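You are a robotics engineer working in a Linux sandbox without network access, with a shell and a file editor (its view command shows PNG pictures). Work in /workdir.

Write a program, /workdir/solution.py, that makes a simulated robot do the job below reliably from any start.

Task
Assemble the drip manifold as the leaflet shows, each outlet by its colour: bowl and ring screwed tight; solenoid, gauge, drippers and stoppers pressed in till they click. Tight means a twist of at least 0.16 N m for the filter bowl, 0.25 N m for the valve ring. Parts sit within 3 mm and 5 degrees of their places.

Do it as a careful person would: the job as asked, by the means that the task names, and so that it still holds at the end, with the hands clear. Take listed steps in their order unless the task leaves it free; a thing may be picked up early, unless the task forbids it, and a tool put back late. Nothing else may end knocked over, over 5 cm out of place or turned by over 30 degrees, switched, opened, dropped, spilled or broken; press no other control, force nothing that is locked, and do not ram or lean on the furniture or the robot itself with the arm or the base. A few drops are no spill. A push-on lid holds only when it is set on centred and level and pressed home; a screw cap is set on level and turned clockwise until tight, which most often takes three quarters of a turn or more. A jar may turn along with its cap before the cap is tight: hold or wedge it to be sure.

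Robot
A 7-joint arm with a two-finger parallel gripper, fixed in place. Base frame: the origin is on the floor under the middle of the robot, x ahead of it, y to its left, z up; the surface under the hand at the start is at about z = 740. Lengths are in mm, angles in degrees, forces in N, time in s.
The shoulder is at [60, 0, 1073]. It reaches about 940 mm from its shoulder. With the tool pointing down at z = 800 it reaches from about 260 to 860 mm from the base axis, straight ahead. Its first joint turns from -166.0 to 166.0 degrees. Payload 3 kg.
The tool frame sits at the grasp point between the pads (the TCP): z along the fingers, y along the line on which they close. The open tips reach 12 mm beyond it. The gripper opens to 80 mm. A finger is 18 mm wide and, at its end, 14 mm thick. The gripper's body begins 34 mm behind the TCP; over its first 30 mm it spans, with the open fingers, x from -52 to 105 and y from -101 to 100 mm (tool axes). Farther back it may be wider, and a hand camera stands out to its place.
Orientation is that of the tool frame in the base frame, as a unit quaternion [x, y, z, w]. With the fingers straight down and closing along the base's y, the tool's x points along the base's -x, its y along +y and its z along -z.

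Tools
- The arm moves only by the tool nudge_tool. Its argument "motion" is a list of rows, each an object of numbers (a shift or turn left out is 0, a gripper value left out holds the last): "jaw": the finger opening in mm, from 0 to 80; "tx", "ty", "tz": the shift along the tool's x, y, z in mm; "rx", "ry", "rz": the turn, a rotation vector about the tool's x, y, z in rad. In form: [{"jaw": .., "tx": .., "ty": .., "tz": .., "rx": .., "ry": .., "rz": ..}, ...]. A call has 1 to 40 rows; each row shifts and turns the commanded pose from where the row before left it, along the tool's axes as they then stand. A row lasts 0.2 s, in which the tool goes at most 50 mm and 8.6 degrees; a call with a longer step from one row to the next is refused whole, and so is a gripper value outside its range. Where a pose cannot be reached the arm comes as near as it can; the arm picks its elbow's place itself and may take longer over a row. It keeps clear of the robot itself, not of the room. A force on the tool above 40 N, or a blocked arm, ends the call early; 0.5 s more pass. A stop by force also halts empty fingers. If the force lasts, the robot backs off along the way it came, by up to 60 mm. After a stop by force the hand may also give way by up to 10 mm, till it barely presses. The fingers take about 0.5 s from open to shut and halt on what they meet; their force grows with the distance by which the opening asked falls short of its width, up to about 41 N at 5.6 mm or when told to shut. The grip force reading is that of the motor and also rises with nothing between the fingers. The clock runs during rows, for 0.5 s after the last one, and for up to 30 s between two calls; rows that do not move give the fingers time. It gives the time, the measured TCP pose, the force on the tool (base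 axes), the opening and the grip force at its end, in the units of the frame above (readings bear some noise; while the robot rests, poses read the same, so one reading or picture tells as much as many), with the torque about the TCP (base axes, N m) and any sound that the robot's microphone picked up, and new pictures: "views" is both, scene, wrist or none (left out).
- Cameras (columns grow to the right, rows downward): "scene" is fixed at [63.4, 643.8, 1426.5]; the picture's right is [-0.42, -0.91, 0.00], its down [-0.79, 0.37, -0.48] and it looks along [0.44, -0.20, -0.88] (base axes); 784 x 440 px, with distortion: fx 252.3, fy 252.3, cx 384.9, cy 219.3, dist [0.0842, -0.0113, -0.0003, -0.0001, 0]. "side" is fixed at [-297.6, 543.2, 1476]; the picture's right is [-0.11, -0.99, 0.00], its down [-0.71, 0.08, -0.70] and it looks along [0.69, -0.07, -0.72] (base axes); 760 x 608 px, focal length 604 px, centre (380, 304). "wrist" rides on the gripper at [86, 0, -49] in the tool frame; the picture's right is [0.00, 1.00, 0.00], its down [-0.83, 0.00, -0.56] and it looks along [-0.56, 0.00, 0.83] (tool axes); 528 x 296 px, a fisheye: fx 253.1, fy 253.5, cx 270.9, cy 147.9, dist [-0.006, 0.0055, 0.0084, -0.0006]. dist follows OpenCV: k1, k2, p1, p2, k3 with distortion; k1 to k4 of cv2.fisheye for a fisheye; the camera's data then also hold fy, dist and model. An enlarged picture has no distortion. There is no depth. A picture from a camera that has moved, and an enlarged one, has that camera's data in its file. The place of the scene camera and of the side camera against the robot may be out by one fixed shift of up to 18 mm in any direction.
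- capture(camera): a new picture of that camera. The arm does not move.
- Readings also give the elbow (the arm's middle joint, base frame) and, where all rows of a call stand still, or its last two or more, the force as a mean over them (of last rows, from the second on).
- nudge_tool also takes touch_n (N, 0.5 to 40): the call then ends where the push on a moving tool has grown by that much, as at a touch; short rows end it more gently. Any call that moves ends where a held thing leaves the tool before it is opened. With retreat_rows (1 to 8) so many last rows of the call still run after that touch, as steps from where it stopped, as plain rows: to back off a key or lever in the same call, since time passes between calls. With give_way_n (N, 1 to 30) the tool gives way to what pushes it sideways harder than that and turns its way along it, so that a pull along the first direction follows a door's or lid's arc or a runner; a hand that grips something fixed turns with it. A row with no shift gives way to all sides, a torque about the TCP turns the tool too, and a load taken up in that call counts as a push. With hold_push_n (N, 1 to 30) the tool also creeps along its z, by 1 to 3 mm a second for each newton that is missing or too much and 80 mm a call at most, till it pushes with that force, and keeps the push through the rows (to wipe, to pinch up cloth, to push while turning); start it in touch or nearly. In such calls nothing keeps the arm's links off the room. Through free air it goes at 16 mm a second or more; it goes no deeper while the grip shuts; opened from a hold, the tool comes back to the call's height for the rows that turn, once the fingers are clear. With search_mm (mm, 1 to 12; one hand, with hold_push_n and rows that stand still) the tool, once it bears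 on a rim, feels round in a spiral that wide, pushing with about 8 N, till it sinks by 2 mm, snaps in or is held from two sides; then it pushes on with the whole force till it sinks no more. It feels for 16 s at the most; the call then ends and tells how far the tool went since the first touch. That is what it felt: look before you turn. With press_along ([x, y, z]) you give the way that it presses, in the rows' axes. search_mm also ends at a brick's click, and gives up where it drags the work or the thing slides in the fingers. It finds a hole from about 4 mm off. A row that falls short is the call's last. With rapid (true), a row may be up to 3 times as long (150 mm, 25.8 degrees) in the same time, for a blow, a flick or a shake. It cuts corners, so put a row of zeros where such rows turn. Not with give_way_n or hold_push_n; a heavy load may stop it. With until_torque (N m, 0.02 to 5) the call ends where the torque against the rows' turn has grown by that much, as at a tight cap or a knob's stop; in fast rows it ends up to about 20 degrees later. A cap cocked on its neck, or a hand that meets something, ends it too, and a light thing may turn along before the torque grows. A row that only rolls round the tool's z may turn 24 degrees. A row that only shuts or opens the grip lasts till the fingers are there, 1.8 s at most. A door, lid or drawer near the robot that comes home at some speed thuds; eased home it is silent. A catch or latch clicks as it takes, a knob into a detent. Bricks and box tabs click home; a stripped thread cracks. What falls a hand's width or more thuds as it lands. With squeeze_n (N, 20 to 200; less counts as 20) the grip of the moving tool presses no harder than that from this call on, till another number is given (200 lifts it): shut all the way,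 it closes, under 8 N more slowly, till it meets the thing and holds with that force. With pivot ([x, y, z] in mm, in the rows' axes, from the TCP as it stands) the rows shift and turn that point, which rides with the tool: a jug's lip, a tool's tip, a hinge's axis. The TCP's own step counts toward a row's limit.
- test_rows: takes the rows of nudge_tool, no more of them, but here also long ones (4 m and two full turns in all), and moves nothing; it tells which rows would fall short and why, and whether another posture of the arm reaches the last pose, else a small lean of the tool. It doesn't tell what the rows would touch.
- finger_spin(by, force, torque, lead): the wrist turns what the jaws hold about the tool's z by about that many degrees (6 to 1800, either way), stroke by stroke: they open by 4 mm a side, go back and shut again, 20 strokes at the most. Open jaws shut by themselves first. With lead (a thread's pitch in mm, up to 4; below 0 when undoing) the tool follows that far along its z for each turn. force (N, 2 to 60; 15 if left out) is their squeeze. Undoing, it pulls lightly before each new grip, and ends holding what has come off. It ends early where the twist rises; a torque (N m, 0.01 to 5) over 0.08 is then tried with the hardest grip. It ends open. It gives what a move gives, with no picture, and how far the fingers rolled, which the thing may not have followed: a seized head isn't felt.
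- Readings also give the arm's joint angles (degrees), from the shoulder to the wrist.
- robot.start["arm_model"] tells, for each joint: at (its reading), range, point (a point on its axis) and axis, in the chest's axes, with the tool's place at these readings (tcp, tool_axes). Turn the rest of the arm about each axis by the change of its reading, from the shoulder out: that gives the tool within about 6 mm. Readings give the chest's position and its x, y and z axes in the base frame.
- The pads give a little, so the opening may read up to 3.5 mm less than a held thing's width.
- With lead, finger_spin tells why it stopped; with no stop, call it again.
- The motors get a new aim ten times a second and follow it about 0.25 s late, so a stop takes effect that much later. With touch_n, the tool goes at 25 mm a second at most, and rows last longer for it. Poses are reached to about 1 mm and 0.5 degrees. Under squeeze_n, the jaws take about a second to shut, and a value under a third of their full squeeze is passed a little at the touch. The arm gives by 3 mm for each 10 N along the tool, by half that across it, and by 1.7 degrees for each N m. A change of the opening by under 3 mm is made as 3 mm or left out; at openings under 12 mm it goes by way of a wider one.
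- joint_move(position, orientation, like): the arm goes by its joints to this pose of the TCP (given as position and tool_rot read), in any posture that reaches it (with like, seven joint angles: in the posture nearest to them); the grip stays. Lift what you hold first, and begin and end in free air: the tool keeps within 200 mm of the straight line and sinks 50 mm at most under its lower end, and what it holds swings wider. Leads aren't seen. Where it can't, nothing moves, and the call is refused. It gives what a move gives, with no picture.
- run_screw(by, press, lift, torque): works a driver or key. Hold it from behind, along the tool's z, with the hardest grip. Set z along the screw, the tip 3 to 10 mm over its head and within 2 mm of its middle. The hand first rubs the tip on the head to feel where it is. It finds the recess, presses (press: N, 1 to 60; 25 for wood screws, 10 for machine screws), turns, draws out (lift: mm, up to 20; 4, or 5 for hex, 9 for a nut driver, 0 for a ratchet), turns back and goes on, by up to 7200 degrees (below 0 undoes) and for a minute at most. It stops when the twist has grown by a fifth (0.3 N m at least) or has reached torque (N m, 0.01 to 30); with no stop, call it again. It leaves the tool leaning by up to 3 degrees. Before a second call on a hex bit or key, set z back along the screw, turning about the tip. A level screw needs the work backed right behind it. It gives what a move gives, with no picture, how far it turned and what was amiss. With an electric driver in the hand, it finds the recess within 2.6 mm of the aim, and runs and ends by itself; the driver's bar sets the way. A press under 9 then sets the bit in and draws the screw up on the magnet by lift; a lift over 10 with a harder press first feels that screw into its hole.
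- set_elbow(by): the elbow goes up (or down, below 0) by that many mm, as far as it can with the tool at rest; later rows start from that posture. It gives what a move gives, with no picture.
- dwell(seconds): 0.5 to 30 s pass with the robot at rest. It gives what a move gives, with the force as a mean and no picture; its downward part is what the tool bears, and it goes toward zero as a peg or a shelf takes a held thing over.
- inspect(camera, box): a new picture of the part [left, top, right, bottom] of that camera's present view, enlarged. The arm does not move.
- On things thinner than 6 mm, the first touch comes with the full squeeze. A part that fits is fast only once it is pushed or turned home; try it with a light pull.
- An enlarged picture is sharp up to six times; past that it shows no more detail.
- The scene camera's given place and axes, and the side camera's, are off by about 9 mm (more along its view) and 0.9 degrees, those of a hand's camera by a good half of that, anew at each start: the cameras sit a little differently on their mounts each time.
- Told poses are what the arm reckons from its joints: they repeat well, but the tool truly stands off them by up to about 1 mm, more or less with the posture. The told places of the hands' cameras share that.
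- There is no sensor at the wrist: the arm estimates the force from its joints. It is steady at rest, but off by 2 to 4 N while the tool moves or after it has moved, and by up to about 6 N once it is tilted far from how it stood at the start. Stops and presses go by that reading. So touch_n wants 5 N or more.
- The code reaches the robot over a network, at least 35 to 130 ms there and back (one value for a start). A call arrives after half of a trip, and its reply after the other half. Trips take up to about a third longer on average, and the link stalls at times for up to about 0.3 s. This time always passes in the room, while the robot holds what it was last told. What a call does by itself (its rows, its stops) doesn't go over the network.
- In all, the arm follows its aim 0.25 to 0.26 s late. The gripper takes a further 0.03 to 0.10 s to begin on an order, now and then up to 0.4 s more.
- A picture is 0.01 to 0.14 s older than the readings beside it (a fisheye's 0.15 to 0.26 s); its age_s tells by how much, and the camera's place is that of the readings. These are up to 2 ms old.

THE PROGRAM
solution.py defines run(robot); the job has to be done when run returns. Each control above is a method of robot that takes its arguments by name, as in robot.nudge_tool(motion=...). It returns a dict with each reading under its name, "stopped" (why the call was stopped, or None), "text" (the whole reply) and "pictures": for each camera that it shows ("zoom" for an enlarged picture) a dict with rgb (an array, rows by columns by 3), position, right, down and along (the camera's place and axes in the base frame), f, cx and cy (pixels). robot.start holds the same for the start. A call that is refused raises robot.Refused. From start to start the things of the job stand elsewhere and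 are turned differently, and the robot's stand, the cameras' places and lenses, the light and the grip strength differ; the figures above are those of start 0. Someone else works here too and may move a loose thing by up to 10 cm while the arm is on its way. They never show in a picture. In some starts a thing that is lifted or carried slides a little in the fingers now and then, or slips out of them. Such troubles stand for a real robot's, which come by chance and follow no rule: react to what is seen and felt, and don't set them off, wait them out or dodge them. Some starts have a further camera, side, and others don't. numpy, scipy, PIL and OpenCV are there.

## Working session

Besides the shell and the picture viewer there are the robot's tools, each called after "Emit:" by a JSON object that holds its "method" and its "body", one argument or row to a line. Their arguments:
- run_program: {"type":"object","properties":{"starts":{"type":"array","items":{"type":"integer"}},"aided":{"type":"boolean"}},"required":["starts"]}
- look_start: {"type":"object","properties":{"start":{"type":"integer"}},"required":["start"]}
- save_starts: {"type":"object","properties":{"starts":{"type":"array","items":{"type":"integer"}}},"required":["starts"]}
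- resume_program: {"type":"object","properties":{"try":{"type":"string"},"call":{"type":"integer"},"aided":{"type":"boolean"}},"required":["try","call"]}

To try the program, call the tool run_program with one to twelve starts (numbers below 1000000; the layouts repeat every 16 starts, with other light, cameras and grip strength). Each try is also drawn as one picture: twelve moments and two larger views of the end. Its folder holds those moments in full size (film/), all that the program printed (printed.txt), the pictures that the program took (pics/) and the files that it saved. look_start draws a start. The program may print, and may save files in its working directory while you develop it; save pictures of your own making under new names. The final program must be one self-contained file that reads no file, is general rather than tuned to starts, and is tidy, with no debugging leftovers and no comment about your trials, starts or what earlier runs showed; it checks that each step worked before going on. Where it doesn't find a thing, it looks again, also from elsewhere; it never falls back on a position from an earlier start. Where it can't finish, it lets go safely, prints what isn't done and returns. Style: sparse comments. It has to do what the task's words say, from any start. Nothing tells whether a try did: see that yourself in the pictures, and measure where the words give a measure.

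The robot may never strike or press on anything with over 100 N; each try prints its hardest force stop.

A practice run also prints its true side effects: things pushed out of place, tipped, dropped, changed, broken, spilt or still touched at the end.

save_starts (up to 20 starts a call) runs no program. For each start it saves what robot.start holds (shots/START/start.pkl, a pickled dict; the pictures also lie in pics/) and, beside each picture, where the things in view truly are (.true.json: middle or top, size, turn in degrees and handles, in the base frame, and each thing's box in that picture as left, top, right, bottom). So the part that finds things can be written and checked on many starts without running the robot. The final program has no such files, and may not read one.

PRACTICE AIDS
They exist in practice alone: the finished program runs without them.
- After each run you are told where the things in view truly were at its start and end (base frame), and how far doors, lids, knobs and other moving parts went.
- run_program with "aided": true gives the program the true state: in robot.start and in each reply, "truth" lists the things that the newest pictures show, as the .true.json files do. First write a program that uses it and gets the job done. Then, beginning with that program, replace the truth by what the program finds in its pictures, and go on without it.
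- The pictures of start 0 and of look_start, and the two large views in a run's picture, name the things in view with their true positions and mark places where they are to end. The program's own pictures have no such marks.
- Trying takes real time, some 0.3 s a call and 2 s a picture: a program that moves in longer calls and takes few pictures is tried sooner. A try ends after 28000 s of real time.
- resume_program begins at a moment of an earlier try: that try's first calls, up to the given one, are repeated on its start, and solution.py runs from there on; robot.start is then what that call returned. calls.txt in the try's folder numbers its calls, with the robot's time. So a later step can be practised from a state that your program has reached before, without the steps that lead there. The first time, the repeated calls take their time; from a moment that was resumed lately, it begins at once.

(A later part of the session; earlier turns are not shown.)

```bash
cd /workdir; sed -n 561,1090p solution.py
```

```text
    slope = np.array(np.gradient(blur(view.warp(light, places), max(0.6, 0.45 / cell)))[::-1]) / cell
    slope *= seen / (np.linalg.norm(slope, axis=0) + 0.06)
    offsets = square(pad, cell)
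    ring = np.exp(-((np.linalg.norm(offsets, axis=2) - port.radius - 0.5) / max(0.7, cell)) ** 2)
    kernels = np.moveaxis(unit(offsets), 2, 0) * ring / ring.sum()
    return sum(cv2.filter2D(s, -1, k.astype(np.float32)) for s, k in zip(slope, kernels))[pad:-pad, pad:-pad]


def match_ports(view, frame, ports, reach, swing):
    """Shifts `frame` by up to `reach` and turns it by up to `swing` till its ports fall on rims; with a score."""
    light = np.log(view.image.mean(2) + 10)
    cell = 0.5 if reach < 25 else 1.0
    middle = np.mean([port.top for port in ports], 0)
    levers = np.array([port.top - middle for port in ports]) * [1, 1, 0]
    count = int(reach / cell)
    spare = int(np.abs(levers).max() * np.radians(swing) / cell) + 2
    responses = [rim_response(view, light, frame, port, count + spare, cell) for port in ports]
    best = (-np.inf, None)
    for yaw in sorted(np.linspace(-swing, swing, 2 * spare - 3), key=abs):
        moves = np.round((levers @ Frame(0, 0, yaw).axes.T - levers) / cell).astype(int) + spare
        score = sum(r[j:j + 2 * count + 1, i:i + 2 * count + 1] for r, (i, j, _) in zip(responses, moves))
        j, i = np.unravel_index(score.argmax(), score.shape)
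        if score[j, i] - 0.01 * abs(yaw) > best[0]:
            best = (score[j, i] - 0.01 * abs(yaw), [(i - count) * cell, (j - count) * cell, yaw])
    return frame.nudged(best[1], middle), best[0]


def match_outlets(view, frame, reach, swing):
    """The outlets' frame in a view whose camera may stand nearer or farther than it is told to."""
    for heights, limits in ((np.arange(-21, 22, 3.5), (reach, swing)), (np.arange(-2.4, 2.5, 1.2), (3, 1.5))):
        tries = [match_ports(view, frame.nudged([0, 0, 0, dz]), OUTLETS, *limits) for dz in heights]
        frame = max(tries, key=lambda found: found[1])[0]
    return fit_rims(view, frame, OUTLETS, [3, 3, 3, 30])


def rim_edges(view, frame, ports, reach):
    """Finds both edges of the ports' chamfers within `reach` mm: own points, pixels and directions."""
    rim = circle(32)
    local = np.vstack([port.top - lip * UP + (port.radius + 1 - lip) * rim for port in ports for lip in (0, 1)])
    outward = np.tile(rim, (2 * len(ports), 1))
    pixels = view.project(frame.world(local))
    normal = unit(view.project(frame.world(local + 0.1 * np.cross(UP, outward))) - pixels)[:, ::-1] * [1, -1]
    normal *= np.sign(np.sum((view.project(frame.world(local + 0.1 * outward)) - pixels) * normal, 1))[:, None]
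    span = max(1.5, reach * view.scale(frame.world(local.mean(0))))
    offsets = np.linspace(-span, span, int(4 * span) + 1)
    profiles = view.sample(blur(view.image.mean(2), 0.8), pixels[:, None] + offsets[:, None] * normal[:, None])
    offset, strength, inner = peak(np.gradient(profiles, offsets, axis=1), offsets)
    facing = (unit(view.eye - frame.world(local)) @ frame.axes * (UP - outward)).sum(1) > 0.15
    good = inner & facing & (strength > 0.022 * profiles.mean(1)) & view.shows(pixels, span)
    return local[good], (pixels + offset[:, None] * normal)[good], normal[good]


def rim_misfit(view, frame, edges):
    local, pixels, normal = edges
    return np.sum((view.project(frame.world(local)) - pixels) * normal, 1)


def fit_rims(view, frame, ports, spread):
    """Refines `frame`, which may be off by `spread` (x, y, yaw, z), and counts the rim points that bear it out."""
    middle = np.mean([port.top for port in ports], 0)
    scale = view.scale(frame.world(middle))
    x = np.zeros(4)
    for reach in (0.7, 0.45, 0.45):
        edges = rim_edges(view, frame.nudged(x, middle), ports, reach)
        if len(edges[0]) < 10:
            return frame, 0
        fit = least_squares(lambda d: np.r_[rim_misfit(view, frame.nudged(d, middle), edges) / scale, 0.3 * d / spread],
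                            x, loss="soft_l1", f_scale=0.1)
        x = fit.x
    return frame.nudged(x, middle), int(np.sum(np.abs(fit.fun[:-4]) < 0.15))


def fit_mount(views, frame):
    """Fits the hand camera's seat and the manifold's frame to several views of the outlets."""
    found = [(view, *match_outlets(view, frame, 25, 4)) for view in views]
    edges = [(view, rim_edges(view, own, OUTLETS, 0.45)) for view, own, support in found if support > 120]
    if len(edges) < 3:
        raise Trouble("the outlets can't be made out")

    def misfit(x):
        sags = x[10:].reshape(-1, 3)
        rims = [rim_misfit(view.remount(x[4:10]), frame.nudged(x[:4] + [a, b, 0, c]), seen)
                / view.scale(frame.world(UP)) for (view, seen), (a, b, c) in zip(edges, sags)]
        return np.concatenate(rims + [0.3 * x[3:] / np.r_[0.6, 5, 5, 5, 0.6, 0.6, 0.6, [0.35] * sags.size]])

    x = least_squares(misfit, np.zeros(10 + 3 * len(edges))).x
    fit = least_squares(misfit, x, loss="soft_l1", f_scale=0.3)
    if np.median(np.abs(fit.fun)) > 0.15:
        raise Trouble("the views of the outlets disagree")
    return frame.nudged(fit.x[:4]), fit.x[4:10]


# ---------------------------------------------------------------- seeing the parts

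def paint(view, part, shape, corner=(0, 0), zoom=1.0):
    """The part's picture as band numbers counted from 1, with the colours of these numbers."""
    kind = part.kind
    pixels = (view.project(part.rings(kind.profile, 20)) - corner) * zoom
    heights = kind.profile[:, 1]
    eye = (view.eye - part.foot) @ part.axis
    canvas = np.zeros(shape, np.uint8)
    for i in sorted(np.flatnonzero(np.diff(heights) > 0), key=lambda i: -abs(heights[i:i + 2].mean() - eye)):
        fill(canvas, pixels[i:i + 2], int(i) + 1)
    colours = [None] + kind.colours
    for radius, height, colour, side in kind.marks:
        if side * (eye - height) > 0:
            fill(canvas, (view.project(part.rings(np.array([[radius, height]]), 20)) - corner) * zoom, len(colours))
            colours.append(colour)
    return canvas, colours


class Patch:
    """A cut-out of a view's colour maps round a part of some kind, to compare with painted parts."""

    def __init__(self, view, kind, point, cells=56):
        self.view = view
        radius = np.hypot(kind.radius, kind.height / 2) * 1.35 + 4
        middle = view.project(point)
        rim = view.project(point + radius * circle(8)[:, :2] @ np.array(across(unit(point - view.eye))))
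        half = np.abs(rim - middle).max()
        self.corner, self.zoom, self.shape = middle - half, cells / (2 * half), (cells, cells)
        steps = (np.arange(cells) + 0.5) / self.zoom
        self.pixels = (self.corner + np.dstack(np.meshgrid(steps, steps))).astype(np.float32)
        self.seen = self.cut(1 - view.hidden) > 0.5
        self.maps = {name: self.cut(view.colours[name]) * self.seen for name in kind.palette | {"white", "hole"}}
        if kind is SPRING:
            self.maps["grey"] = cv2.morphologyEx(self.maps["grey"], cv2.MORPH_CLOSE, np.ones((5, 5)))
        self.own = np.maximum.reduce([self.maps[name] for name in kind.palette])

    def cut(self, image):
        return cv2.remap(image.astype(np.float32), self.pixels - 0.5, None, cv2.INTER_LINEAR)

    def paint(self, part):
        return paint(self.view, part, self.shape, self.corner, self.zoom)

    def visible(self, part):
        body = self.paint(part)[0] > 0
        return (body & self.seen).sum() / max(1, body.sum())

    def setting(self, part):
        """The share of the part's surroundings that is bare bench."""
        body = (self.paint(part)[0] > 0).astype(np.uint8)
        halo = (cv2.dilate(body, np.ones((15, 15))) > cv2.dilate(body, np.ones((5, 5)))) & self.seen
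        return 1 - self.cut(self.view.colours["matter"])[halo].sum() / (halo.sum() + 1)

    def agreement(self, part):
        """Overlap of the painted part with its colours, from 0 to 1."""
        canvas, colours = self.paint(part)
        body = canvas > 0
        hits, sizes = {}, {}
        for number in np.unique(canvas[body]):
            name = colours[number]
            if name in self.maps:
                band = (canvas == number) & self.seen
                hits[name] = hits.get(name, 0) + self.maps[name][band].sum()
                sizes[name] = sizes.get(name, 0) + band.sum()
        if "steel" in hits:  # it looks like the bench wherever it mirrors it
            sizes["steel"] = hits["steel"] + 0.15 * (sizes["steel"] - hits["steel"])
        size = sum(sizes.values())
        if size < 12:
            return 0.0
        halo = cv2.dilate(body.astype(np.uint8), np.ones((11, 11), np.uint8)).astype(bool) & ~body
        weakest = min(hits[c] / sizes[c] for c in sizes if sizes[c] > 0.1 * size)
        hidden = 1 - (body & self.seen).sum() / body.sum()
        return float(sum(hits.values()) / (size + self.own[halo].sum()) * min(1, 0.4 + weakest) * (1 - 0.3 * hidden))


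def recognise(view, pixel, kind, floor):
    """The resting poses of `kind` that explain the spot at `pixel` best."""
    found = []
    for tilt in kind.rests:
        level = Part.resting(kind, np.zeros(2), tilt, 0, floor).middle[2]
        middle = view.on_level(pixel, level)[0]
        patch = Patch(view, kind, middle)

        def scored(x):
            part = Part.resting(kind, x[:2], tilt, x[2], floor)
            part.score = patch.agreement(part) * (1 - 0.05 * kind.rests.index(tilt))
            return part

        def centred(yaw):
            at = middle
            for _ in range(1 if patch.seen.all() else 3):
                canvas, colours = patch.paint(Part.resting(kind, at, tilt, yaw, floor))
                shown = np.isin(canvas, [n for n, c in enumerate(colours) if c in patch.maps]) & patch.seen
                if shown.any():
                    at = at + middle - view.on_level(patch.pixels[shown].mean(0), level)[0]
            return np.r_[at[:2], yaw]

        standing = tilt in (0, 180)
        starts = [(x, scored(x)) for x in map(centred, [0] if standing else range(0, 360, 24))]
        moves = np.kron(np.diag([1, 1, 4])[:2 if standing else 3], [[1], [-1]])
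        for x, part in sorted(starts, key=lambda start: -start[1].score)[:3]:
            for step in (2.0, 2.0, 1.0, 1.0, 0.5):
                if part.score > 0.3:
                    for move in moves * step:
                        other = scored(x + move)
                        if other.score > part.score:
                            x, part = x + move, other
            if not any(angle_between(part.facing(other.axis).axis, other.axis) < 12 for other in found):
                found.append(part)
    ranked = sorted(found, key=lambda part: -part.score)
    return [part for part in ranked if part in ranked[:2] or part is found[0] or part.tilt > 179]


def spots(view, kind):
    """Middles of the patches of colour that are about as large as `kind`."""
    mask = (np.maximum.reduce([view.colours[c] for c in kind.palette]) > 0.45) & (view.hidden == 0)
    gap = max(1, int(view.scale(view.on_level([view.width / 2, view.height / 2], TABLE)[0])))
    mask = cv2.morphologyEx(mask.astype(np.uint8), cv2.MORPH_CLOSE, np.ones((2 * gap + 1,) * 2, np.uint8))
    small, large = sorted([np.pi * kind.radius ** 2, 1.4 * kind.radius * kind.height])
    found = []
    for outline in cv2.findContours(mask, cv2.RETR_EXTERNAL, cv2.CHAIN_APPROX_NONE)[0]:
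        m = cv2.moments(outline)
        if m["m00"] > 8:
            pixel = np.array([m["m10"], m["m01"]]) / m["m00"] + 0.5
            area = (m["m00"] + len(outline) / 2) / view.scale(view.on_level(pixel, TABLE + 15)[0]) ** 2
            if (0.2 if kind is GAUGE else 0.45) * small < area < 2.6 * large:
                found.append(pixel)
    return found


def contour(view, part):
    """Points on the part's visible outline, with outward directions and the colour inside."""
    kind = part.kind
    eye = view.eye - part.foot
    level = eye @ part.axis
    away = length(eye - level * part.axis)
    front = unit(eye - level * part.axis) if away > 1e-6 else across(part.axis)[0]
    plane = np.array([front, np.cross(part.axis, front)])
    closed = np.vstack([[0, 0], kind.profile, [0, kind.height]])
    normals = unit(np.diff(closed, axis=0)[:, ::-1] * [1, -1])
    colours = [None] + kind.colours[:-1] + [None]
    points, outs, inside, outer = [], [], [], []

    def add(r, h, radial, out, colour, on_outline=True):
        points.append(part.foot + np.reshape(h, (-1, 1)) * part.axis + np.reshape(r, (-1, 1)) * radial)
        outs.append(np.broadcast_to(out, points[-1].shape))
        inside.extend([colour] * len(points[-1]))
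        outer.extend([on_outline] * len(points[-1]))

    def rim(r, h, radial, hint, colour, on_outline=True):
        ray = part.foot + h * part.axis + r * radial - view.eye
        out = unit(np.cross(ray, np.cross(part.axis, radial)))
        out *= np.sign(np.sum(out * (hint[0] * radial + hint[1] * part.axis), 1))[:, None]
        add(r, h, radial, out, colour, on_outline)

    for i, (nr, nh) in enumerate(normals):
        (r0, h0), (r1, h1) = closed[i:i + 2]
        cosine = (r0 - nh * (level - h0) / nr) / max(away, 1e-6) if abs(nr) > 1e-6 else 2
        count = int((h1 - h0) / 1.0)
        if abs(cosine) < 1 and count:
            t = (np.arange(count) + 0.5) / count
            for side in (1, -1):
                radial = np.array([cosine, side * np.sqrt(1 - cosine ** 2)]) @ plane
                add(r0 + t * (r1 - r0), h0 + t * (h1 - h0), radial, nr * radial + nh * part.axis, colours[i])
        if i:
            around = circle(max(8, int(2 * np.pi * r0)))[:, :2]
            facing = [n[0] * (away * around[:, 0] - r0) + n[1] * (level - h0) for n in normals[i - 1:i + 1]]
            edge = around[facing[0] * facing[1] < 0]
            colour = colours[i] if h1 > h0 else colours[i - 1]
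            rim(r0, h0, edge @ plane, normals[i - 1] + normals[i], colour)
    for r, h, colour, side in kind.marks:
        if colour and side * (level - h) > 0.35 * away:
            around = circle(int(2 * np.pi * r))[:, :2]
            rim(r, h, around @ plane, (1, 0), colour, False)
    points, outs, inside, outer = np.vstack(points), np.vstack(outs), np.array(inside), np.array(outer)
    pixels = view.project(points)
    normal = unit(view.project(points + 0.05 * outs) - pixels)
    body = paint(view, part, view.hidden.shape)[0] > 0
    covered = view.sample(body.astype(np.float32), pixels + (1.5 + 0.35 * view.scale(part.middle)) * normal) > 0.3
    good = view.shows(pixels, 4) & ~(outer & covered)
    return points[good], pixels[good], normal[good], inside[good]


def edge_offsets(view, pixels, normal, inside, span, coarse):
    """How far the picture's edges lie outside the model's, in pixels, and which of them count."""
    offsets = np.arange(-span, span + 0.01, 1.0 if coarse else 0.5)
    if coarse:
        width = max(2, int(span / 2))
        longer = np.arange(-width, len(offsets) + width) - span
        steps = np.zeros((len(pixels), len(offsets)))
        kernel = np.r_[np.linspace(0.3, 1, width), 0, -np.linspace(1, 0.3, width)] / (0.65 * width)
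        for name in set(inside):
            own = inside == name
            profiles = view.sample(view.colours[name], pixels[own, None] + longer[:, None] * normal[own, None])
            steps[own] = np.lib.stride_tricks.sliding_window_view(profiles, len(kernel), axis=1) @ kernel
        offset, strength, inner = peak(steps, offsets)
        return offset, inner & (strength > 0.25)
    profiles = view.sample(np.sqrt(blur(view.image, 0.9) + 2), pixels[:, None] + offsets[:, None] * normal[:, None])
    change = np.gradient(profiles, axis=1)
    tint = change - profiles * (change.sum(2) / profiles.sum(2))[..., None]
    offset, strength, inner = peak(np.linalg.norm(change, axis=2) + 2 * np.linalg.norm(tint, axis=2), offsets)
    return offset, inner & (strength > 0.07)


def fit_part(view, part, basis, spread, pivot, reach=3.0):
    """Fits a pose to the edges. `spread` is how far it may be off: along, and in degrees round, `basis`.

    The result's score is the share of its outline that lies on an edge.
    """
    x = np.zeros(6)
    spread = np.array(spread, float) * np.repeat([1, np.pi / 180], 3)
    scale = view.scale(part.middle)
    fitted = part
    stages = [(reach, True), (reach, True), (max(1.2, reach / 2), True), (1.0, True), (0.6, False), (0.45, False)]
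    for span, coarse in stages:
        points, pixels, normal, inside = contour(view, fitted)
        if len(points) < 12:
            return Part(part.kind, part.foot, part.axis)
        offset, good = edge_offsets(view, pixels, normal, inside, max(2.0, span * scale), coarse)
        slope = np.stack([np.sum((view.project(points + 0.1 * b) - pixels) * normal, 1) / 0.1 for b in np.eye(3)], 1)
        jac = np.hstack([slope @ basis, np.cross(points - pivot - basis @ x[:3], slope) @ basis])[good] / scale
        misfit, step = offset[good] / scale, np.zeros(6)
        for soft in np.geomspace(span, span / 4, 6):
            weight = 1 / (1 + ((misfit - jac @ step) / soft) ** 2) / (1.0 if coarse else 0.3)
            weighted = jac.T * weight
            step = np.linalg.solve(weighted @ jac + np.diag(spread ** -2), weighted @ misfit - x / spread ** 2)
        x += step
        fitted = part.moved(basis @ x[:3], turn(basis @ x[3:]), pivot)
    fitted.score = float(np.sum(np.abs(misfit - jac @ step) < 0.3) / len(points))
    return fitted


def measured(view, part):
    """A recognised part, fitted to its edges; its score weighs both its colours and its outline."""
    along = heading(bearing(part.axis))
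    standing = abs(part.axis[2]) > 0.99
    spread = [3, 3, 0.3, 0.7, 0.7, 0.1] if standing else [3, 3, 0.3, 0.1, 1.5, 8]
    fitted = fit_part(view, part, np.column_stack([along, np.cross(UP, along), UP]), spread, part.middle, 2.0)
    patch = Patch(view, part.kind, fitted.middle)
    rest = int(np.abs(np.array(part.kind.rests) - part.tilt).argmin())
    visible = patch.visible(fitted)
    fitted.score = 0.55 * patch.agreement(fitted) + 0.45 * fitted.score - 0.03 * rest
    fitted.score *= ramp(patch.setting(fitted), 0.3, 0.75) * ramp(visible, 0.3, 0.8)
    fitted.sight = view.sight(fitted.middle) * visible ** 3
    if part.kind is BOWL and standing:
        top = view.project(fitted.middle + BOWL.height / 2 * UP + square(4, 2.5))
        hollow = np.percentile(view.sample(view.colours["shade"], top), 20) < 0.16
        fitted.score += 0.1 * hollow if hollow == (part.axis[2] < 0) else -0.25
    return fitted.facing(UP - unit(fitted.middle * [1, 1, 0]) / 2)


# ---------------------------------------------------------------- seeing the leaflet and the racks

SHEET_LEAN = np.radians(30)
PLAN_DOTS = np.array([(160.8, 46.3) + 0.367 * outlet.top[:2] for outlet in OUTLETS])


def sheet(places):
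    """From the leaflet's own coordinates (along and up the sheet) to its frame under the lower edge."""
    u, v = np.moveaxis(np.asarray(places, float)[..., :2], -1, 0)
    return np.stack([u, v * np.sin(SHEET_LEAN), 4 + v * np.cos(SHEET_LEAN)], -1)


def spot_leaflet(view, front):
    """The leaflet's frame, looked for behind the frame `front`, and a score."""
    warm = warmth(blur(view.image, 0.7))
    wood = np.percentile(warm[warm > np.median(warm)], 40)
    paper = ramp(wood - warm, 0.15, 0.3) * ramp(view.image.mean(2) / np.median(view.image), 0.45, 0.7)
    sides = [(side * 210, v, side, 0) for side in (-1, 1) for v in range(10, 200, 15)]
    border = np.array(sides + [(u, 0, 0, -1) for u in range(-200, 201, 16)])

    def scores(changes, gap):
        frames = [front.nudged(change) for change in changes]
        rims = sheet([border[:, :2] - gap * border[:, 2:], border[:, :2] + gap * border[:, 2:]])
        pixels = view.project([frame.world(rims) for frame in frames])
        inner, outer = np.moveaxis(view.sample(blur(paper, max(0.5, gap / 6)), pixels), 1, 0)
        return ((inner - outer) * view.shows(pixels).all(1)).mean(1)

    best = np.zeros(3)
    stages = ((300, 150, 24), (31, 19, 9), 22), ((24, 18, 6), (9, 9, 9), 8), ((6, 5, 1.5), (7, 7, 7), 3)
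    for spans, count, gap in stages:
        changes = best + list(itertools.product(*[np.linspace(-s, s, n) for s, n in zip(spans, count)]))
        found = scores(changes, gap)
        best = changes[found.argmax()]
    return front.nudged(best), float(found.max())


def read_plan(view, leaflet):
    """The colour of each outlet in the leaflet's picture from above, or None if it can't be read."""
    image = blur(view.image, view.scale(leaflet.world(sheet(PLAN_DOTS[0]))) * 0.6) + 3
    places = PLAN_DOTS[:, None] + square(12, 0.5).reshape(-1, 1, 1, 3)[..., :2]
    dots, around = (view.sample(image, view.project(leaflet.world(sheet(places + r * circle(8)[:, :2]))))
                    for r in (1.7, 5.2))
    contrast = np.log(dots.mean(2) / np.median(around, 2))
    contrast = contrast[contrast.mean((1, 2)).argmin()]
    if contrast.mean(1).max() > -0.25:
        return None
    tint = contrast - contrast.mean(1, keepdims=True)
    colours = [("red", "green", "blue")[t.argmax()] if t.max() > 0.13 else "black" for t in tint]
    return colours if all(colours.count(colour) == 2 for colour in FITTINGS) else None


def spot_racks(view):
    """Points on top of the wooden racks, which are told by their rows of holes."""
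    dark = ((view.colours["shade"] < 0.66) & (view.hidden == 0)).astype(np.uint8)
    _, _, stats, middles = cv2.connectedComponentsWithStats(dark)
    holes = []
    for area, middle in zip(stats[1:, cv2.CC_STAT_AREA], middles[1:]):
        hole = view.on_level(middle + 0.5, TABLE + 18)[0]
        rim = view.project(hole + 12 * circle(12))
        if (view.sight(hole) > 0.25 and 18 < area / view.scale(hole) ** 2 < 170 and view.shows(rim, 2).all()
                and (view.sample(view.colours["wood"] * view.colours["shade"], rim) > 0.8).all()):
            holes.append(hole)
    tops = [np.zeros((0, 3))]
    for a, b in itertools.combinations(holes, 2):
        for pitch, rim in ((42, 23), (58, 31)):
            if abs(length(b - a) - pitch) < 2.5:
                tops.append(Frame(*a[:2], bearing(b - a)).world(grid((-rim, pitch + rim), (-rim, rim), 18, 9)))
    return np.vstack(tops)


# ---------------------------------------------------------------- seeing a part slide in the fingers

def edge_field(view):
    """Thin edges, each as the cosine and sine of twice its direction and zero elsewhere, and their strength."""
    down, right = np.gradient(np.sqrt(blur(view.image, 1.4) + 2), axis=(0, 1))
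    strength = np.sqrt((right ** 2 + down ** 2).sum(2))
    angle = np.arctan2(2 * (right * down).sum(2), (right ** 2 - down ** 2).sum(2))
    pixels = np.dstack(np.meshgrid(np.arange(view.width), np.arange(view.height))) + 0.5
    normal = np.dstack([np.cos(angle / 2), np.sin(angle / 2)])
    beside = [view.sample(strength, pixels + reach * normal) for reach in (1, -1, 3, -3)]
    sharp = (strength >= np.maximum(*beside[:2])) & (strength > 1.3 * np.minimum(*beside[2:]))
    strength *= sharp * (cv2.dilate(view.hidden, np.ones((5, 5))) == 0) / max(np.percentile(strength, 25), 0.015)
    return (np.dstack([np.cos(angle), np.sin(angle)]) * ramp(strength, 3, 6)[..., None]).astype(np.float32), strength


def lattice(steps, counts):
    return np.array(list(itertools.product(*[np.arange(-n, n + 1) * step for step, n in zip(steps, counts)])))


class Imprint:
    """The edges that a held part shows, as points of the part in the tool frame."""

    def __init__(self, view, pose, held):
        self.held = held
        part, (field, strength) = pose.carry(held), edge_field(view)
        body = cv2.dilate(paint(view, part, view.hidden.shape)[0], np.ones((13, 13))) > 0
        lines, columns = np.nonzero(body & (strength > 4.5))
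        chance = np.minimum(strength[lines, columns], 20) ** 2
        chosen = np.argsort(np.random.default_rng(0).exponential(1 / chance))[:400]
        lines, columns = lines[chosen], columns[chosen]
        depths = length(part.middle - view.eye) + np.arange(-45, 45, 0.3)
        points = view.eye + view.rays(np.column_stack([columns, lines]) + 0.5)[:, None] * depths[:, None]
        clearance = np.maximum(part.clearance(points), 0)
        on_part = clearance.min(1) < 0.7
        self.points = (points[np.arange(len(points)), clearance.argmin(1)][on_part] - pose.position) @ pose.rot
        self.directions = field[lines, columns][on_part]

    def follow(self, view, pose):
        """The part as it now sits in the hand; as it sat, unless the edges show clearly that it has slid."""
        field, middle = edge_field(view)[0], self.held.middle
        basis = np.array([self.held.axis, np.cross([0, 1, 0], self.held.axis)])

        def best_of(changes, sigma, count=400):
            smooth = blur(field, sigma) * sigma * 2.5
            swung = np.einsum("nij,pj->npi", turn(np.radians(changes[:, 2:]) * [0, 1, 0]), self.points[:count] - middle)
            pixels = view.project(pose.position + (swung + middle + (changes[:, :2] @ basis)[:, None]) @ pose.rot.T)
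            found = cv2.remap(smooth, pixels.astype(np.float32) - 0.5, None, cv2.INTER_LINEAR)
            scores = (found * self.directions[:count]).sum(2).mean(1) - np.abs(changes) @ [0.004, 0.015, 0.005]
            return changes[scores.argmax()], float(scores.max())

        def refined(change):
            for shrink, sigma in ((2, 2.0), (4, 1.3), (8, 1.3)):
                change, score = best_of(change + lattice(np.array([0.5, 1.5, 2]) / shrink, (3, 3, 3)), sigma)
            return change, score

        if len(self.points) < 30:
            return self.held
        unmoved = best_of(lattice((0.15, 0.15, 0.3), (3, 2, 1)), 1.3)[1]
        rough = best_of(lattice((0.5, 1.5, 2), (24, 5, 10)), 2.8, 200)[0]
        change, score = max(refined(np.zeros(3)), refined(rough), key=lambda found: found[1])
        if score < unmoved + 0.1:
            return self.held
        return self.held.moved(change[:2] @ basis, turn([0, np.radians(change[2]), 0]), middle)


# ---------------------------------------------------------------- moving the arm

@dataclass
class Pose:
    position: np.ndarray
    rot: np.ndarray
    cost: float = 0.0
    joints: np.ndarray = None

    def raised(self, height):
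        return Pose(self.position + height * UP, self.rot, self.cost, self.joints)

    def carry(self, part):
        """From the tool frame to the base frame."""
        return part.moved(self.position, self.rot)

    def relative(self, part):
        return part.moved(-self.position, self.rot.T, self.position)


def row(shift=(0, 0, 0), spin=(0, 0, 0)):
    return dict(zip(("tx", "ty", "tz", "rx", "ry", "rz"), map(float, (*shift, *spin))))


class Arm:
    def __init__(self, robot):
        self.robot = robot
        self.kinematics = Kinematics(robot.start)
        self.mount, self.gain = np.zeros(6), np.ones(3)
        self.held = None
        self.clicks = 0
        self.read(robot.start)
        self.lens = dict(robot.start["pictures"]["wrist"])
        camera = View(self.lens)
        self.eye, self.eye_axes = (camera.eye - self.position) @ self.rot, self.rot.T @ camera.axes

    def read(self, reply):
        self.reply = reply
        self.position = np.array(reply["position"], float)
        self.rot = Rotation.from_quat(reply["tool_rot"]).as_matrix()
        self.joints = np.radians(reply["joint angles"])
        self.force = np.array(reply.get("mean force", reply["contact_force"]), float)
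        self.opening = reply["gripper_width"]
        self.clicks += bool(reply.get("heard")) and any(word in str(reply["heard"]) for word in ("snap", "click"))
        return reply["stopped"]

    @property
    def pose(self):
        return Pose(self.position, self.rot, joints=self.joints)

    def call(self, control, **arguments):
        try:
```

```bash
cd /workdir; sed -n 1091,1600p solution.py
```

```text
            return self.read(getattr(self.robot, control)(**arguments))
        except self.robot.Refused as refusal:
            raise Refusal(f"the robot refused a move: {refusal}") from None

    def nudge(self, rows, **options):
        """Runs the rows and tells why they were stopped, if they were."""
        for first in range(0, len(rows), 40):
            stopped = self.call("nudge_tool", motion=rows[first:first + 40], **options)
            if stopped:
                return stopped
        return None

    def line(self, pose, step=40.0, rest=0, **options):
        shift, spin = pose.position - self.position, turn_vector(self.rot.T @ pose.rot)
        count = int(max(length(shift) / step, np.degrees(length(spin)) / 7.5)) + 1
        rows = [row(shift @ self.rot @ turn(spin * i / count) / count, spin / count) for i in range(count)]
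        return self.nudge(rows + [row()] * rest, **options)

    def glide(self, pose, step=40.0, rest=0, **options):
        stopped = self.line(pose, step, rest, **options)
        if stopped or length(self.position - pose.position) > 8:
            raise Trouble(f"the hand didn't get there: {stopped}")

    def descend(self, pose):
        """Comes straight down in shrinking steps, each of which corrects the one before."""
        for height, step in ((18, 35), (6, 12), (0, 6)):
            if self.position[2] > pose.position[2] + height + 1:
                self.glide(pose.raised(height), step, touch_n=16)
        for _ in range(2):
            if length(self.position - pose.position) > 0.6:
                self.glide(pose)

    def swing(self, pose):
        stopped = self.call("joint_move", position=pose.position.tolist(), like=np.degrees(pose.joints).tolist(),
                            orientation=Rotation.from_matrix(pose.rot).as_quat().tolist())
        if stopped or length(self.position - pose.position) > 8:
            raise Trouble(f"the arm didn't get there: {stopped}")

    def weigh(self, shift=np.zeros(3)):
        """Makes a small step and gives the force at rest after it."""
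        stopped = self.nudge([row(shift @ self.rot), row(), row()])
        if stopped:
            raise Trouble(f"a small step was stopped: {stopped}")
        return self.force

    def jaws(self, opening, **options):
        self.nudge([{"jaw": float(np.clip(opening, 0, 80))}], **options)

    def camera(self, pose):
        """The hand camera as it would stand at that pose, with no fresh picture."""
        right, down, along = (pose.rot @ self.eye_axes).T
        place = {"position": pose.position + pose.rot @ self.eye, "right": right, "down": down, "along": along}
        return View(self.lens | place, self.mount)

    def picture(self, point=None, size=None):
        """A view from the hand: all of it, or `size` mm round `point`."""
        if point is None:
            picture = self.robot.capture(camera="wrist")["pictures"]["wrist"]
        else:
            camera = self.camera(self.pose)
            limit = np.array([camera.width, camera.height])
            half = np.clip(size / 2 * camera.scale(point), 44, camera.height / 2 - 2)
            middle = np.clip(camera.project(point), half + 1, limit - half - 1)
            box = np.round([*(middle - half), *(middle + half)]).astype(int).tolist()
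            picture = self.robot.inspect(camera="wrist", box=box)["pictures"]["zoom"]
        view = View(picture, self.mount, self.gain)
        view.hide(fingers(self.opening), self.pose)
        return view


# ---------------------------------------------------------------- the bench and where the hand fits

def stub(radius, height, foot, axis=UP):
    return Part(Kind("", [(radius, 0), (radius, height)], ()), np.array(foot, float), np.array(axis, float)).skin


MANIFOLD_SKIN = np.vstack([
    grid((-310, 90), (-55, 55), 15, 8), grid((-80, 80), (-36, 36), 55, 5), stub(15, 245, (-325, 0, 35), (1, 0, 0)),
    stub(22, 40, FILTER.at(22)), stub(17, 8, FILTER.at(62)), stub(30.5, 30, VALVE.at(27)), stub(25, 11, VALVE.at(57)),
    stub(10, 15, GAUGE_PORT.at(47)), *[stub(8.5, 10, outlet.at(56)) for outlet in OUTLETS]])


MANIFOLD_HULLS = [grid((-82, 82), (-38, 38), z, 200) for z in (15, 67)], [
    grid((-327, -80), (-17, 17), z, 300) for z in (15, 64)], [
    circle(12) * 33 + VALVE.at(z) for z in (15, 70)], [circle(12) * 25 + FILTER.at(z) for z in (15, 72)]


class Bench:
    """What is known of the things on the bench."""

    def __init__(self):
        self.frame = self.leaflet = self.missed = None
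        self.racks = np.zeros((0, 3))
        self.loose = []
        self.fitted = []
        self.trodden = []
        self.blemishes = []

    def placed(self, part):
        """From the manifold's frame to the base frame."""
        return part.moved(self.frame.world(np.zeros(3)), self.frame.axes)

    def obstacles(self, without=None):
        parts = [part for part in self.loose if part is not without] + [self.placed(part) for part in self.fitted]
        stand = np.vstack([sheet(grid((-215, 215), (-5, 302), 0, 14)), grid((-215, 215), (0, 195), 6, 20),
                           grid((-800, 800), (0, 400), 0, 30)[:, [0, 2, 1]] + [0, 230, 0]])
        return np.vstack([self.frame.world(MANIFOLD_SKIN), self.leaflet.world(stand), self.racks]
                         + [part.skin for part in parts])

    def is_open(self, port):
        return all(length((part.foot - port.top)[:2]) > 1 for part in self.fitted)

    def note_racks(self, view):
        tops = spot_racks(view)
        if len(self.racks) and len(tops):
            tops = tops[cKDTree(self.racks).query(tops)[0] > 7]
        self.racks = np.vstack([self.racks, tops])

    def floor_plan(self):
        """Places that lie between things that were seen on the bench, and so are on it too."""
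        known = np.vstack([self.frame.world(MANIFOLD_SKIN[::20]), self.racks, *self.trodden])[:, :2]
        places = self.frame.world(grid((-900, 700), (-400, 400), 0, 30))
        sides = ConvexHull(known).equations
        return places[(places[:, :2] @ sides[:, :2].T + sides[:, 2] < -20).all(1)]

    def mask(self, view):
        """Hides the manifold and the leaflet in the view, but not the known parts in front of the leaflet."""
        paper = np.zeros_like(view.hidden)
        for u, v in itertools.product(range(-220, 200, 110), range(-6, 300, 104)):
            tile = grid((u, u + 110), (v, v + 104), 0, 60)
            for corners in (self.leaflet.world(sheet(tile)), self.leaflet.world(tile * [1, 0.66, 0])):
                if ((corners - view.eye) @ view.axes[:, 2]).min() > 0:
                    fill(paper, view.project(corners), 1)
        for part in self.loose:
            if part.score > 0.65:
                fill(paper, view.project(part.rings(part.kind.profile + [2, 0], 12)), 0)
        view.hidden |= paper
        for hull in MANIFOLD_HULLS:
            fill(view.hidden, view.project(self.frame.world(np.vstack(hull))), 1)
        for part in self.fitted:
            view.cover(self.placed(part), 2)
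        return view

    def in_range(self, point):
        return length(self.frame.local(point) - [-120, 0, 0]) < 700

    def floor(self, point):
        """The height of what lies under a point: the bench, the manifold's board or a rack."""
        x, y, _ = self.frame.local(point)
        if -310 < x < 90 and abs(y) < 55:
            return self.frame.z + 15
        return self.frame.z + 18 * (np.sum(np.linalg.norm((self.racks - point)[:, :2], axis=1) < 9) > 2)

    def doubts(self, view):
        """Places at which the view differs from what is known, or shows it much better."""
        matter = ((view.colours["matter"] > 0.45) & (view.hidden == 0)).astype(np.uint8)
        if self.missed:  # at the bench's edge it would merge with the floor
            top = (view.colours["wood"] > 0.5).astype(np.uint8) | view.hidden
            matter &= cv2.morphologyEx(top, cv2.MORPH_CLOSE, cv2.getStructuringElement(cv2.MORPH_ELLIPSE, (61, 61)))
        places = []
        for part in self.loose:
            sight = view.sight(part.middle)
            if sight > 0.2 and view.shows(view.project(part.middle)):
                patch = Patch(view, part.kind, part.middle)
                if patch.visible(part) > 0.85 and (patch.agreement(part) < 0.35 or sight > 2 * part.sight):
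                    places.append(part.middle)
            fill(matter, view.project(part.rings(part.kind.profile + [3, 0], 12)), 0)
        matter = cv2.morphologyEx(matter, cv2.MORPH_CLOSE, np.ones((3, 3), np.uint8))
        count, labels = cv2.connectedComponents(cv2.morphologyEx(matter, cv2.MORPH_OPEN, np.ones((3, 3), np.uint8)))
        for label in range(1, count):
            blob = (labels == label).astype(np.uint8)
            place = view.on_level(np.argwhere(blob).mean(0)[::-1] + 0.5, TABLE + 12)[0]
            around = (cv2.dilate(blob, np.ones((13, 13))) > cv2.dilate(blob, np.ones((7, 7)))) & (view.hidden == 0)
            if (view.sight(place) > 0.2 and self.in_range(place) and 130 < blob.sum() / view.scale(place) ** 2 < 5000
                    and view.colours["wood"][around].sum() > 0.4 * around.sum()
                    and all(length((place - other)[:2]) > 10 for other in self.blemishes)):
                places.append(place)
        return places

    def learn(self, view, place):
        """Notes the parts that an enlarged view shows round that place, and returns the nearest."""
        found = []
        for kind in KINDS:
            for pixel in spots(view, kind):
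                if length(pixel - view.project(place)) < 36 * view.scale(place):
                    found += recognise(view, pixel, kind, self.floor(view.on_level(pixel, TABLE + 15)[0]))
        found = [part for part in sorted(found, key=lambda part: -part.score)[:8] if part.score > 0.35]
        found += [part for part in self.loose if length(part.middle - place) < 5]
        found = sorted((measured(view, part) for part in found), key=lambda part: -part.score)
        parts, explained = [], np.zeros(view.hidden.shape, bool)
        for part in found:
            body = paint(view, part, explained.shape)[0] > 0
            apart = (body & explained).sum() < 0.25 * min(body.sum(), explained.sum() + 1)
            if apart and part.score > (0.62 if parts else 0.38 if part.kind is self.missed else 0.5):
                parts.append(part)
                explained |= body
        taken = [(place, 12)] + [(part.middle, part.kind.radius + 4) for part in parts]
        self.loose = [part for part in self.loose if all(length((part.middle - at)[:2]) > reach for at, reach in taken)]
        self.loose += parts
        self.trodden += [part.middle for part in parts if part.score > 0.65]
        if not parts and view.shows(view.project(place + 30 * circle(12))).all():
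            self.blemishes.append(place)
        return min(parts, key=lambda part: length(part.middle - place), default=None)

    def has(self, kind, place, reach):
        return any(part.kind is kind and length(part.middle - place) < reach for part in self.loose)


def hand(opening, held=None):
    load = [] if held is None else [held.rings(held.kind.profile, 10).reshape(-1, 3)]
    return Solid(HAND_BODY + fingers(opening) + load)


def near(points, position, reach=340):
    return points[np.linalg.norm(points - position, axis=1) < reach]


class Planner:
    def __init__(self, arm, bench):
        self.arm, self.bench, self.kinematics = arm, bench, arm.kinematics
        self.goal, self.shunned = arm.pose, []

    def bad_name(self, pose):
        """How often things have gone wrong with the hand at much the same pose."""
        return sum(length((pose.position - other.position)[:2]) < 25 and np.trace(pose.rot.T @ other.rot) > 2.85
                   for other in self.shunned)

    def workable(self, poses, solid, points, margin, rise=0.0):
        """Those of the poses that the arm reaches with the hand clear, also `rise` higher; easiest first."""
        clear = []
        for pose in poses:
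            if solid.lowest(pose.position, pose.rot) > self.bench.frame.z + min(margin, 0.7):
                around = near(points, pose.position)
                gap = solid.gap(pose.position, pose.rot, around)
                if gap > margin and all(solid.gap(pose.position + h * UP, pose.rot, around) > margin
                                        for h in np.arange(15, min(rise, 50), 15)):
                    cost = pose.cost + 3 * np.exp((margin - gap) / 4) + 3 * self.bad_name(pose)
                    clear.append(Pose(pose.position, pose.rot, cost))
        if not clear:
            return []
        positions, rots = np.array([p.position for p in clear]), np.array([p.rot for p in clear])
        joints, strain = self.kinematics.postures(positions, rots)
        higher, reached = self.kinematics.solve(positions + rise * UP, rots, joints, 12)
        for pose, q, cost in zip(clear, higher, np.where(reached, strain, np.inf)):
            pose.joints, pose.cost = q, pose.cost + cost + 0.1 * np.abs(q - self.arm.joints).max()
        return sorted((pose for pose in clear if np.isfinite(pose.cost)), key=lambda pose: pose.cost)

    def outlooks(self, point, distances, pitches=(30, 15, 0, -15), yaws=range(0, 360, 30)):
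        """Poses from which the hand camera looks at `point`, steeply and from near if it can."""
        gaze = self.arm.eye_axes[:, 2]
        poses = [Pose(point - rot @ (self.arm.eye + distance * gaze), rot, 0.6 * i + 0.5 * k)
                 for i, pitch in enumerate(pitches) for rot in (attitude(yaw, pitch) for yaw in yaws)
                 for k, distance in enumerate(distances)]
        return self.workable(poses, hand(80, self.arm.held), self.bench.obstacles(), 25)

    def lifted(self, pose, height):
        position = pose.position + height * UP
        joints, reached = self.kinematics.solve(position[None], pose.rot[None], pose.joints[None], 16)
        return Pose(position, pose.rot, joints=joints[0]) if reached[0] else None

    def legs(self, start, end, solid, points, margin=25):
        """The stops of a move by the joints, or None where that would come too near to something."""
        share = np.linspace(0, 1, int(np.abs(end.joints - start.joints).max() / 0.06) + 6)[:, None]
        joints = start.joints + share * (end.joints - start.joints)
        positions, rots = self.kinematics.forward(joints)[:2]
        gaps = [min(solid.gap(p, r, near(points, p)), solid.lowest(p, r) - TABLE) for p, r in zip(positions, rots)]
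        if min(gaps) < min(margin, gaps[0] - 3, gaps[-1] - 3):
            return None
        astray = np.linalg.norm(positions - start.position - share * (end.position - start.position), axis=1).max()
        if astray < 120 and positions[:, 2].min() > min(start.position[2], end.position[2]) - 30:
            return [end]
        return [Pose(positions[i], rots[i], joints=joints[i]) for i in (len(share) // 3, 2 * len(share) // 3)] + [end]

    def swing(self, stop, splits=3):
        """Moves by the joints; a move that is refused is made in halves, and at last in a straight line."""
        try:
            self.arm.swing(stop)
        except Refusal:
            if not splits:
                return self.arm.glide(stop)
            joints = (self.arm.joints + stop.joints) / 2
            positions, rots = self.kinematics.forward(joints[None])[:2]
            self.swing(Pose(positions[0], rots[0], joints=joints), splits - 1)
            self.swing(stop, splits - 1)

    def travel(self, goal):
        """Takes the hand to `goal`, no higher over the things on the way than it has to."""
        self.goal = goal
        solid = hand(self.arm.opening, self.arm.held)
        points = self.bench.obstacles()[::2]
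        heights = (0, 35, 70, 120, 180, 260)
        starts = {h: self.lifted(self.arm.pose, h) for h in heights}
        ends = {h: self.lifted(goal, h) for h in heights}
        for up, down in sorted(itertools.product(heights, heights), key=lambda h: sum(h) + 0.5 * max(h)):
            stops = starts[up] and ends[down] and self.legs(starts[up], ends[down], solid, points)
            if stops:
                if up:
                    self.arm.glide(starts[up])
                for stop in stops:
                    self.swing(stop)
                if down:
                    self.arm.glide(goal, rest=1)
                else:
                    self.arm.nudge([row()])
                return
        raise Trouble("no clear way was found")

    def low_way(self, goal):
        """Short steps, first away from the bench's edge and then to `goal`, just over the things on the way."""
        start, frame = self.arm.pose, self.bench.frame
        solid, points = hand(self.arm.opening, self.arm.held), self.bench.obstacles()[::2]
        aside, sweep = frame.local(start.position)[1], goal.joints - start.joints
        inner = start.position + (np.clip(aside, -INLAND, INLAND) - aside) * frame.axes[:, 1]
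        first = 4 * int(length(inner - start.position) / 45 + 0.8)
        second = 4 * int(max(length((goal.position - inner)[:2]) / 45, np.abs(sweep).max() / 0.45)) + 5
        positions = np.vstack([np.linspace(start.position, inner, first, endpoint=False),
                               np.linspace(inner if first else start.position, goal.position, second)])
        joints = start.joints + np.r_[np.zeros(first), np.linspace(0, 1, second)][:, None] * sweep
        rots = self.kinematics.forward(joints)[1]
        heights = [max(solid.ceiling(p, r, near(points, p), 13), p[2] + TABLE + CARRY - solid.lowest(p, r))
                   for p, r in zip(positions, rots)]
        positions[:, 2] = maximum_filter1d(heights, 7)
        positions[[0, -1], 2] = np.maximum(positions[[0, -1], 2], [start.position[2], goal.position[2]])
        joints, reached = self.kinematics.solve(positions[::4], rots[::4], joints[::4], 16)
        stops = [Pose(p, r, joints=q) for p, r, q in zip(positions[::4], rots[::4], joints)]
        clear = reached.all() and all(self.legs(a, b, solid, points, 7) for a, b in zip(stops, stops[1:]))
        return stops if clear else None

    def carry(self, goal):
        """Takes the held part to `goal` low and slowly, so that it won't roll off the bench if it falls."""
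        arm, stops = self.arm, self.low_way(goal)
        self.goal = goal
        if stops is None:
            arm.glide(arm.pose.raised(max(0, TABLE + HOVER - arm.pose.carry(arm.held).lowest)), 20)
            return self.travel(goal)
        arm.glide(stops[0], 15)
        for stop in stops[1:]:
            self.swing(stop)
        arm.glide(goal, 15, rest=1)


PITCHES = (0, 10, -10, 20, -20, 28, -28, 33, 37, 42, 47, 53)


@dataclass
class Grasp:
    pose: Pose
    height: float
    width: float
    squeeze: float
    slack: float = 0.0
    blind: bool = False

    @property
    def opening(self):
        return min(80, self.width + self.slack + 13)

    def settled(self, part):
        """The part, given in the tool frame, as the closing pads centre it and bring it into line."""
        if abs(part.axis[1]) > 0.7:
            return part.moved(-part.middle * [0, 1, 0])
        axis = unit(part.axis * [1, 0, 1])
        return Part(part.kind, part.at(self.height) * [1, 0, 1] - self.height * axis, axis)


def upright_pitch(held):
    """The tool's pitch at which the held part stands upright."""
    return float(np.degrees(np.arctan2(held.axis[0], -held.axis[2])))


def working_pitches(part, step):
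    """The pitches at which the part may be taken for that step, the best first; none if it has to be righted."""
    if part.tilt > {"screw": 4, "drop": 15, "press": 180}[step.way]:
        return []
    return [0] if step.way == "screw" else [pitch for pitch in (0, -12, 15, 30, 45, 40) if part.tilt - pitch < 52]


class Handler(Planner):
    """Chooses how to take parts, and how to put them in or down."""

    def grasps(self, part, rots, hold, obstacles, shift=np.zeros(3)):
        solid, point = hand(Grasp(None, *hold).opening), part.at(hold[0]) + shift
        poses = []
        for rot, cost in rots:
            position = point - 3.2 * rot[:, 2]
            position[2] += max(0, part.lowest + FLOOR_GAP - solid.lowest(position, rot))
            poses.append(Pose(position, rot, cost))
        poses = [pose for pose in poses if pose.position[2] - point[2] < 11]
        return [Grasp(pose, *hold) for pose in self.workable(poses, solid, obstacles, 2, HOVER)]

    def working_grasps(self, part, pitch, obstacles):
        yaws = range(0, 360, 15) if part.tilt < 15 else [bearing(-part.axis)]
        return self.grasps(part, [(attitude(yaw, pitch), 0) for yaw in yaws], HOLDS[part.kind], obstacles)

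    def direct_grasp(self, part, step):
        """A grasp in which the part can go straight to its place, if there is one."""
        obstacles = self.bench.obstacles(part)
        for pitch in working_pitches(part, step):
            for grasp in self.working_grasps(part, pitch, obstacles)[:1]:
                if grasp.pose.cost < 12 and self.placings(step, grasp.pose.relative(part), obstacles):
                    return grasp
        return None

    def any_grasp(self, part, step):
        """A grasp in which the part can be laid out afresh; a lying one swivels into line with the pads."""
        obstacles, along, found = self.bench.obstacles(part), bearing(part.axis), []
        hold = HOLDS[part.kind] if part.tilt < 15 else FALLEN_HOLDS.get(part.kind, HOLDS[part.kind])
        righting = not working_pitches(part, step)

        def consider(cost, hold, yaws, rolls=(0,), shift=np.zeros(3)):
            if all(grasp.pose.cost > cost for grasp in found):
                rots = []
                for yaw, pitch, roll in itertools.product(yaws, PITCHES, rolls):
                    rot = attitude(yaw, pitch, roll)
                    askew = righting * max(0, angle_between(rot @ [0.1, 0, -1], part.axis) - 45)
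                    rots.append((rot, cost + abs(pitch) / 15 + abs(roll) / 3 + askew / 4))
                found.extend(self.grasps(part, rots, hold, obstacles, shift))

        def both_ways(yaw, skew):
            return {yaw + side * skew + back for side in (1, -1) for back in (0, 180)}

        if abs(part.axis[2]) > 0.96:
            consider(0, hold, range(0, 360, 15))
        else:
            for skew in range(0, 55, 9):
                slack = 0.6 * part.kind.height * max(0, np.sin(np.radians(skew - 9)))
                consider(skew / 6, (*hold, slack), both_ways(along, skew), (0, 9, -9))
        if abs(part.tilt - 90) < 5 and part.kind.height < 60:
            endwise = part.kind.height / 2, part.kind.height, hold[2]
            for skew, side in ((0, 0), (7, 0), (0, 5.5), (0, -5.5), (13, 0), (19, 0)):
                consider(4 + 10 * righting + skew / 4 + abs(side) / 2, endwise, both_ways(along + 90, skew),
                         shift=side * heading(along + 90))
        return min(found, key=lambda grasp: grasp.pose.cost, default=None)

    def wide_grasp(self, part):
        """A pinch from above with room to spare, for a part whose pose can't be told."""
        obstacles, kind = self.bench.obstacles(part), part.kind
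        width = 2 * kind.radius
        hold = (kind.height / 2 if kind is not SCREEN or part.tilt > 15 else HOLDS[kind][0]), 8, 30, width + 6, True
        slender = kind.height > 1.5 * width and part.tilt > 15
        rots = [(attitude(bearing(part.axis) + skew + back, pitch), abs(pitch) / 10 + slender * abs(skew) / 10)
                for skew in range(-75, 91, 15) for back in (0, 180) for pitch in (0, 20, -20, 37)]
        shut = hand(width - 4)
        return next((grasp for grasp in self.grasps(part, rots, hold, obstacles)
                     if shut.gap(grasp.pose.position, grasp.pose.rot, obstacles) > 2), None)

    def placings(self, step, held, obstacles):
        """Tool poses at which the held part is home; a part that drops in may be let go a little higher."""
        solid, frame = hand(HOLDS[step.kind][1] + 5), self.bench.frame
        rots = [attitude(yaw, upright_pitch(held)) for yaw in frame.yaw + np.arange(0, 360, 10)]
        for height in (0, 4, 8) if step.way == "drop" else (0,):
            foot = frame.world(step.port.at(step.seat + height))
            poses = self.workable([Pose(foot - rot @ held.foot, rot) for rot in rots], solid, obstacles, 0.7, 110)
            if poses and step.way == "screw":
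                centred = (self.kinematics.low[6] + self.kinematics.high[6]) / 2
                return sorted(poses, key=lambda pose: pose.cost + abs(pose.joints[6] - centred))
            if poses:
                return poses
        return []

    def righted(self):
        """The tool's attitude at which the held part is as upright as it can be put down."""
        held, solid = self.arm.held, hand(self.arm.opening + 13)
        upright = upright_pitch(held)
        rots = [attitude(0, pitch) for pitch in sorted([np.clip(upright, -55, 60), *range(-54, 61, 3)],
                                                       key=lambda pitch: abs(wrap(pitch - upright)))]
        return next((rot for rot in rots if solid.lowest(-held.turned(rot).lowest * UP, rot) > 0.5), self.arm.rot)

    def way_back(self, grasp):
        """The pose at which the held part is back where it was taken."""
        self.shunned.append(grasp.pose)
        for pose in self.workable([grasp.pose], hand(self.arm.opening), self.bench.obstacles(), 0, HOVER):
            return pose
        raise Trouble("there is no room to put a part down")

    def parking(self, step, grasp):
        """A pose at which to put the held part down so that it can be taken again for its step."""
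        arm, obstacles, held = self.arm, self.bench.obstacles(), self.arm.held
        righting = grasp.blind or (not working_pitches(grasp.pose.carry(held), step) and abs(held.axis[1]) < 0.5)
        rot = self.righted() if righting and not grasp.blind else grasp.pose.rot
        tipped = held.turned(rot)
        out = (self.bench.floor_plan() - self.kinematics.shoulder) * [1, 1, 0]
        spots = out + self.kinematics.shoulder * [1, 1, 0]
        room = cKDTree(obstacles[:, :2]).query(spots[:, :2])[0] - np.hypot(held.kind.radius, held.kind.height / 2)
        costs = (np.linalg.norm((spots - arm.position)[:, :2], axis=1) / 200
                 + ((np.linalg.norm(out, axis=1) - 500) / 150) ** 2 + 2 * np.exp((20 + 50 * righting - room) / 25)
                 + np.maximum(0, np.abs(self.bench.frame.local(spots)[:, 1]) - INLAND) / 60)
        solid = hand(arm.opening + 13)
        for index in [i for i in np.argsort(costs) if room[i] > 15][:120]:
            options = []
            for swing in range(0, 360, 45) if righting or abs(tipped.axis[2]) > 0.96 else (0, 30, -30, 60, -60):
                spin = turn(np.radians(bearing(out[index]) + swing - bearing(-tipped.axis)) * UP)
                laid = tipped.turned(spin)
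                position = spots[index] - laid.middle * [1, 1, 0] + (self.bench.frame.z + 0.6 - laid.lowest) * UP
                laid = laid.moved(position)
                cost = (righting and laid.tilt > 45) * (1 - np.cos(np.radians(swing)))
                for pitch in [] if righting else working_pitches(laid, step)[:1]:
                    cost = min([np.inf] + [again.pose.cost for again in self.working_grasps(laid, pitch, obstacles)])
                if cost < 4:
                    options.append(Pose(position, spin @ rot, cost))
            options = self.workable(options, solid, obstacles, 6, HOVER)
            if options:
                return options[0]
        return self.way_back(grasp)


# ---------------------------------------------------------------- looking round

class Scout:
    """Finds out, with the hand camera, where things are."""
```

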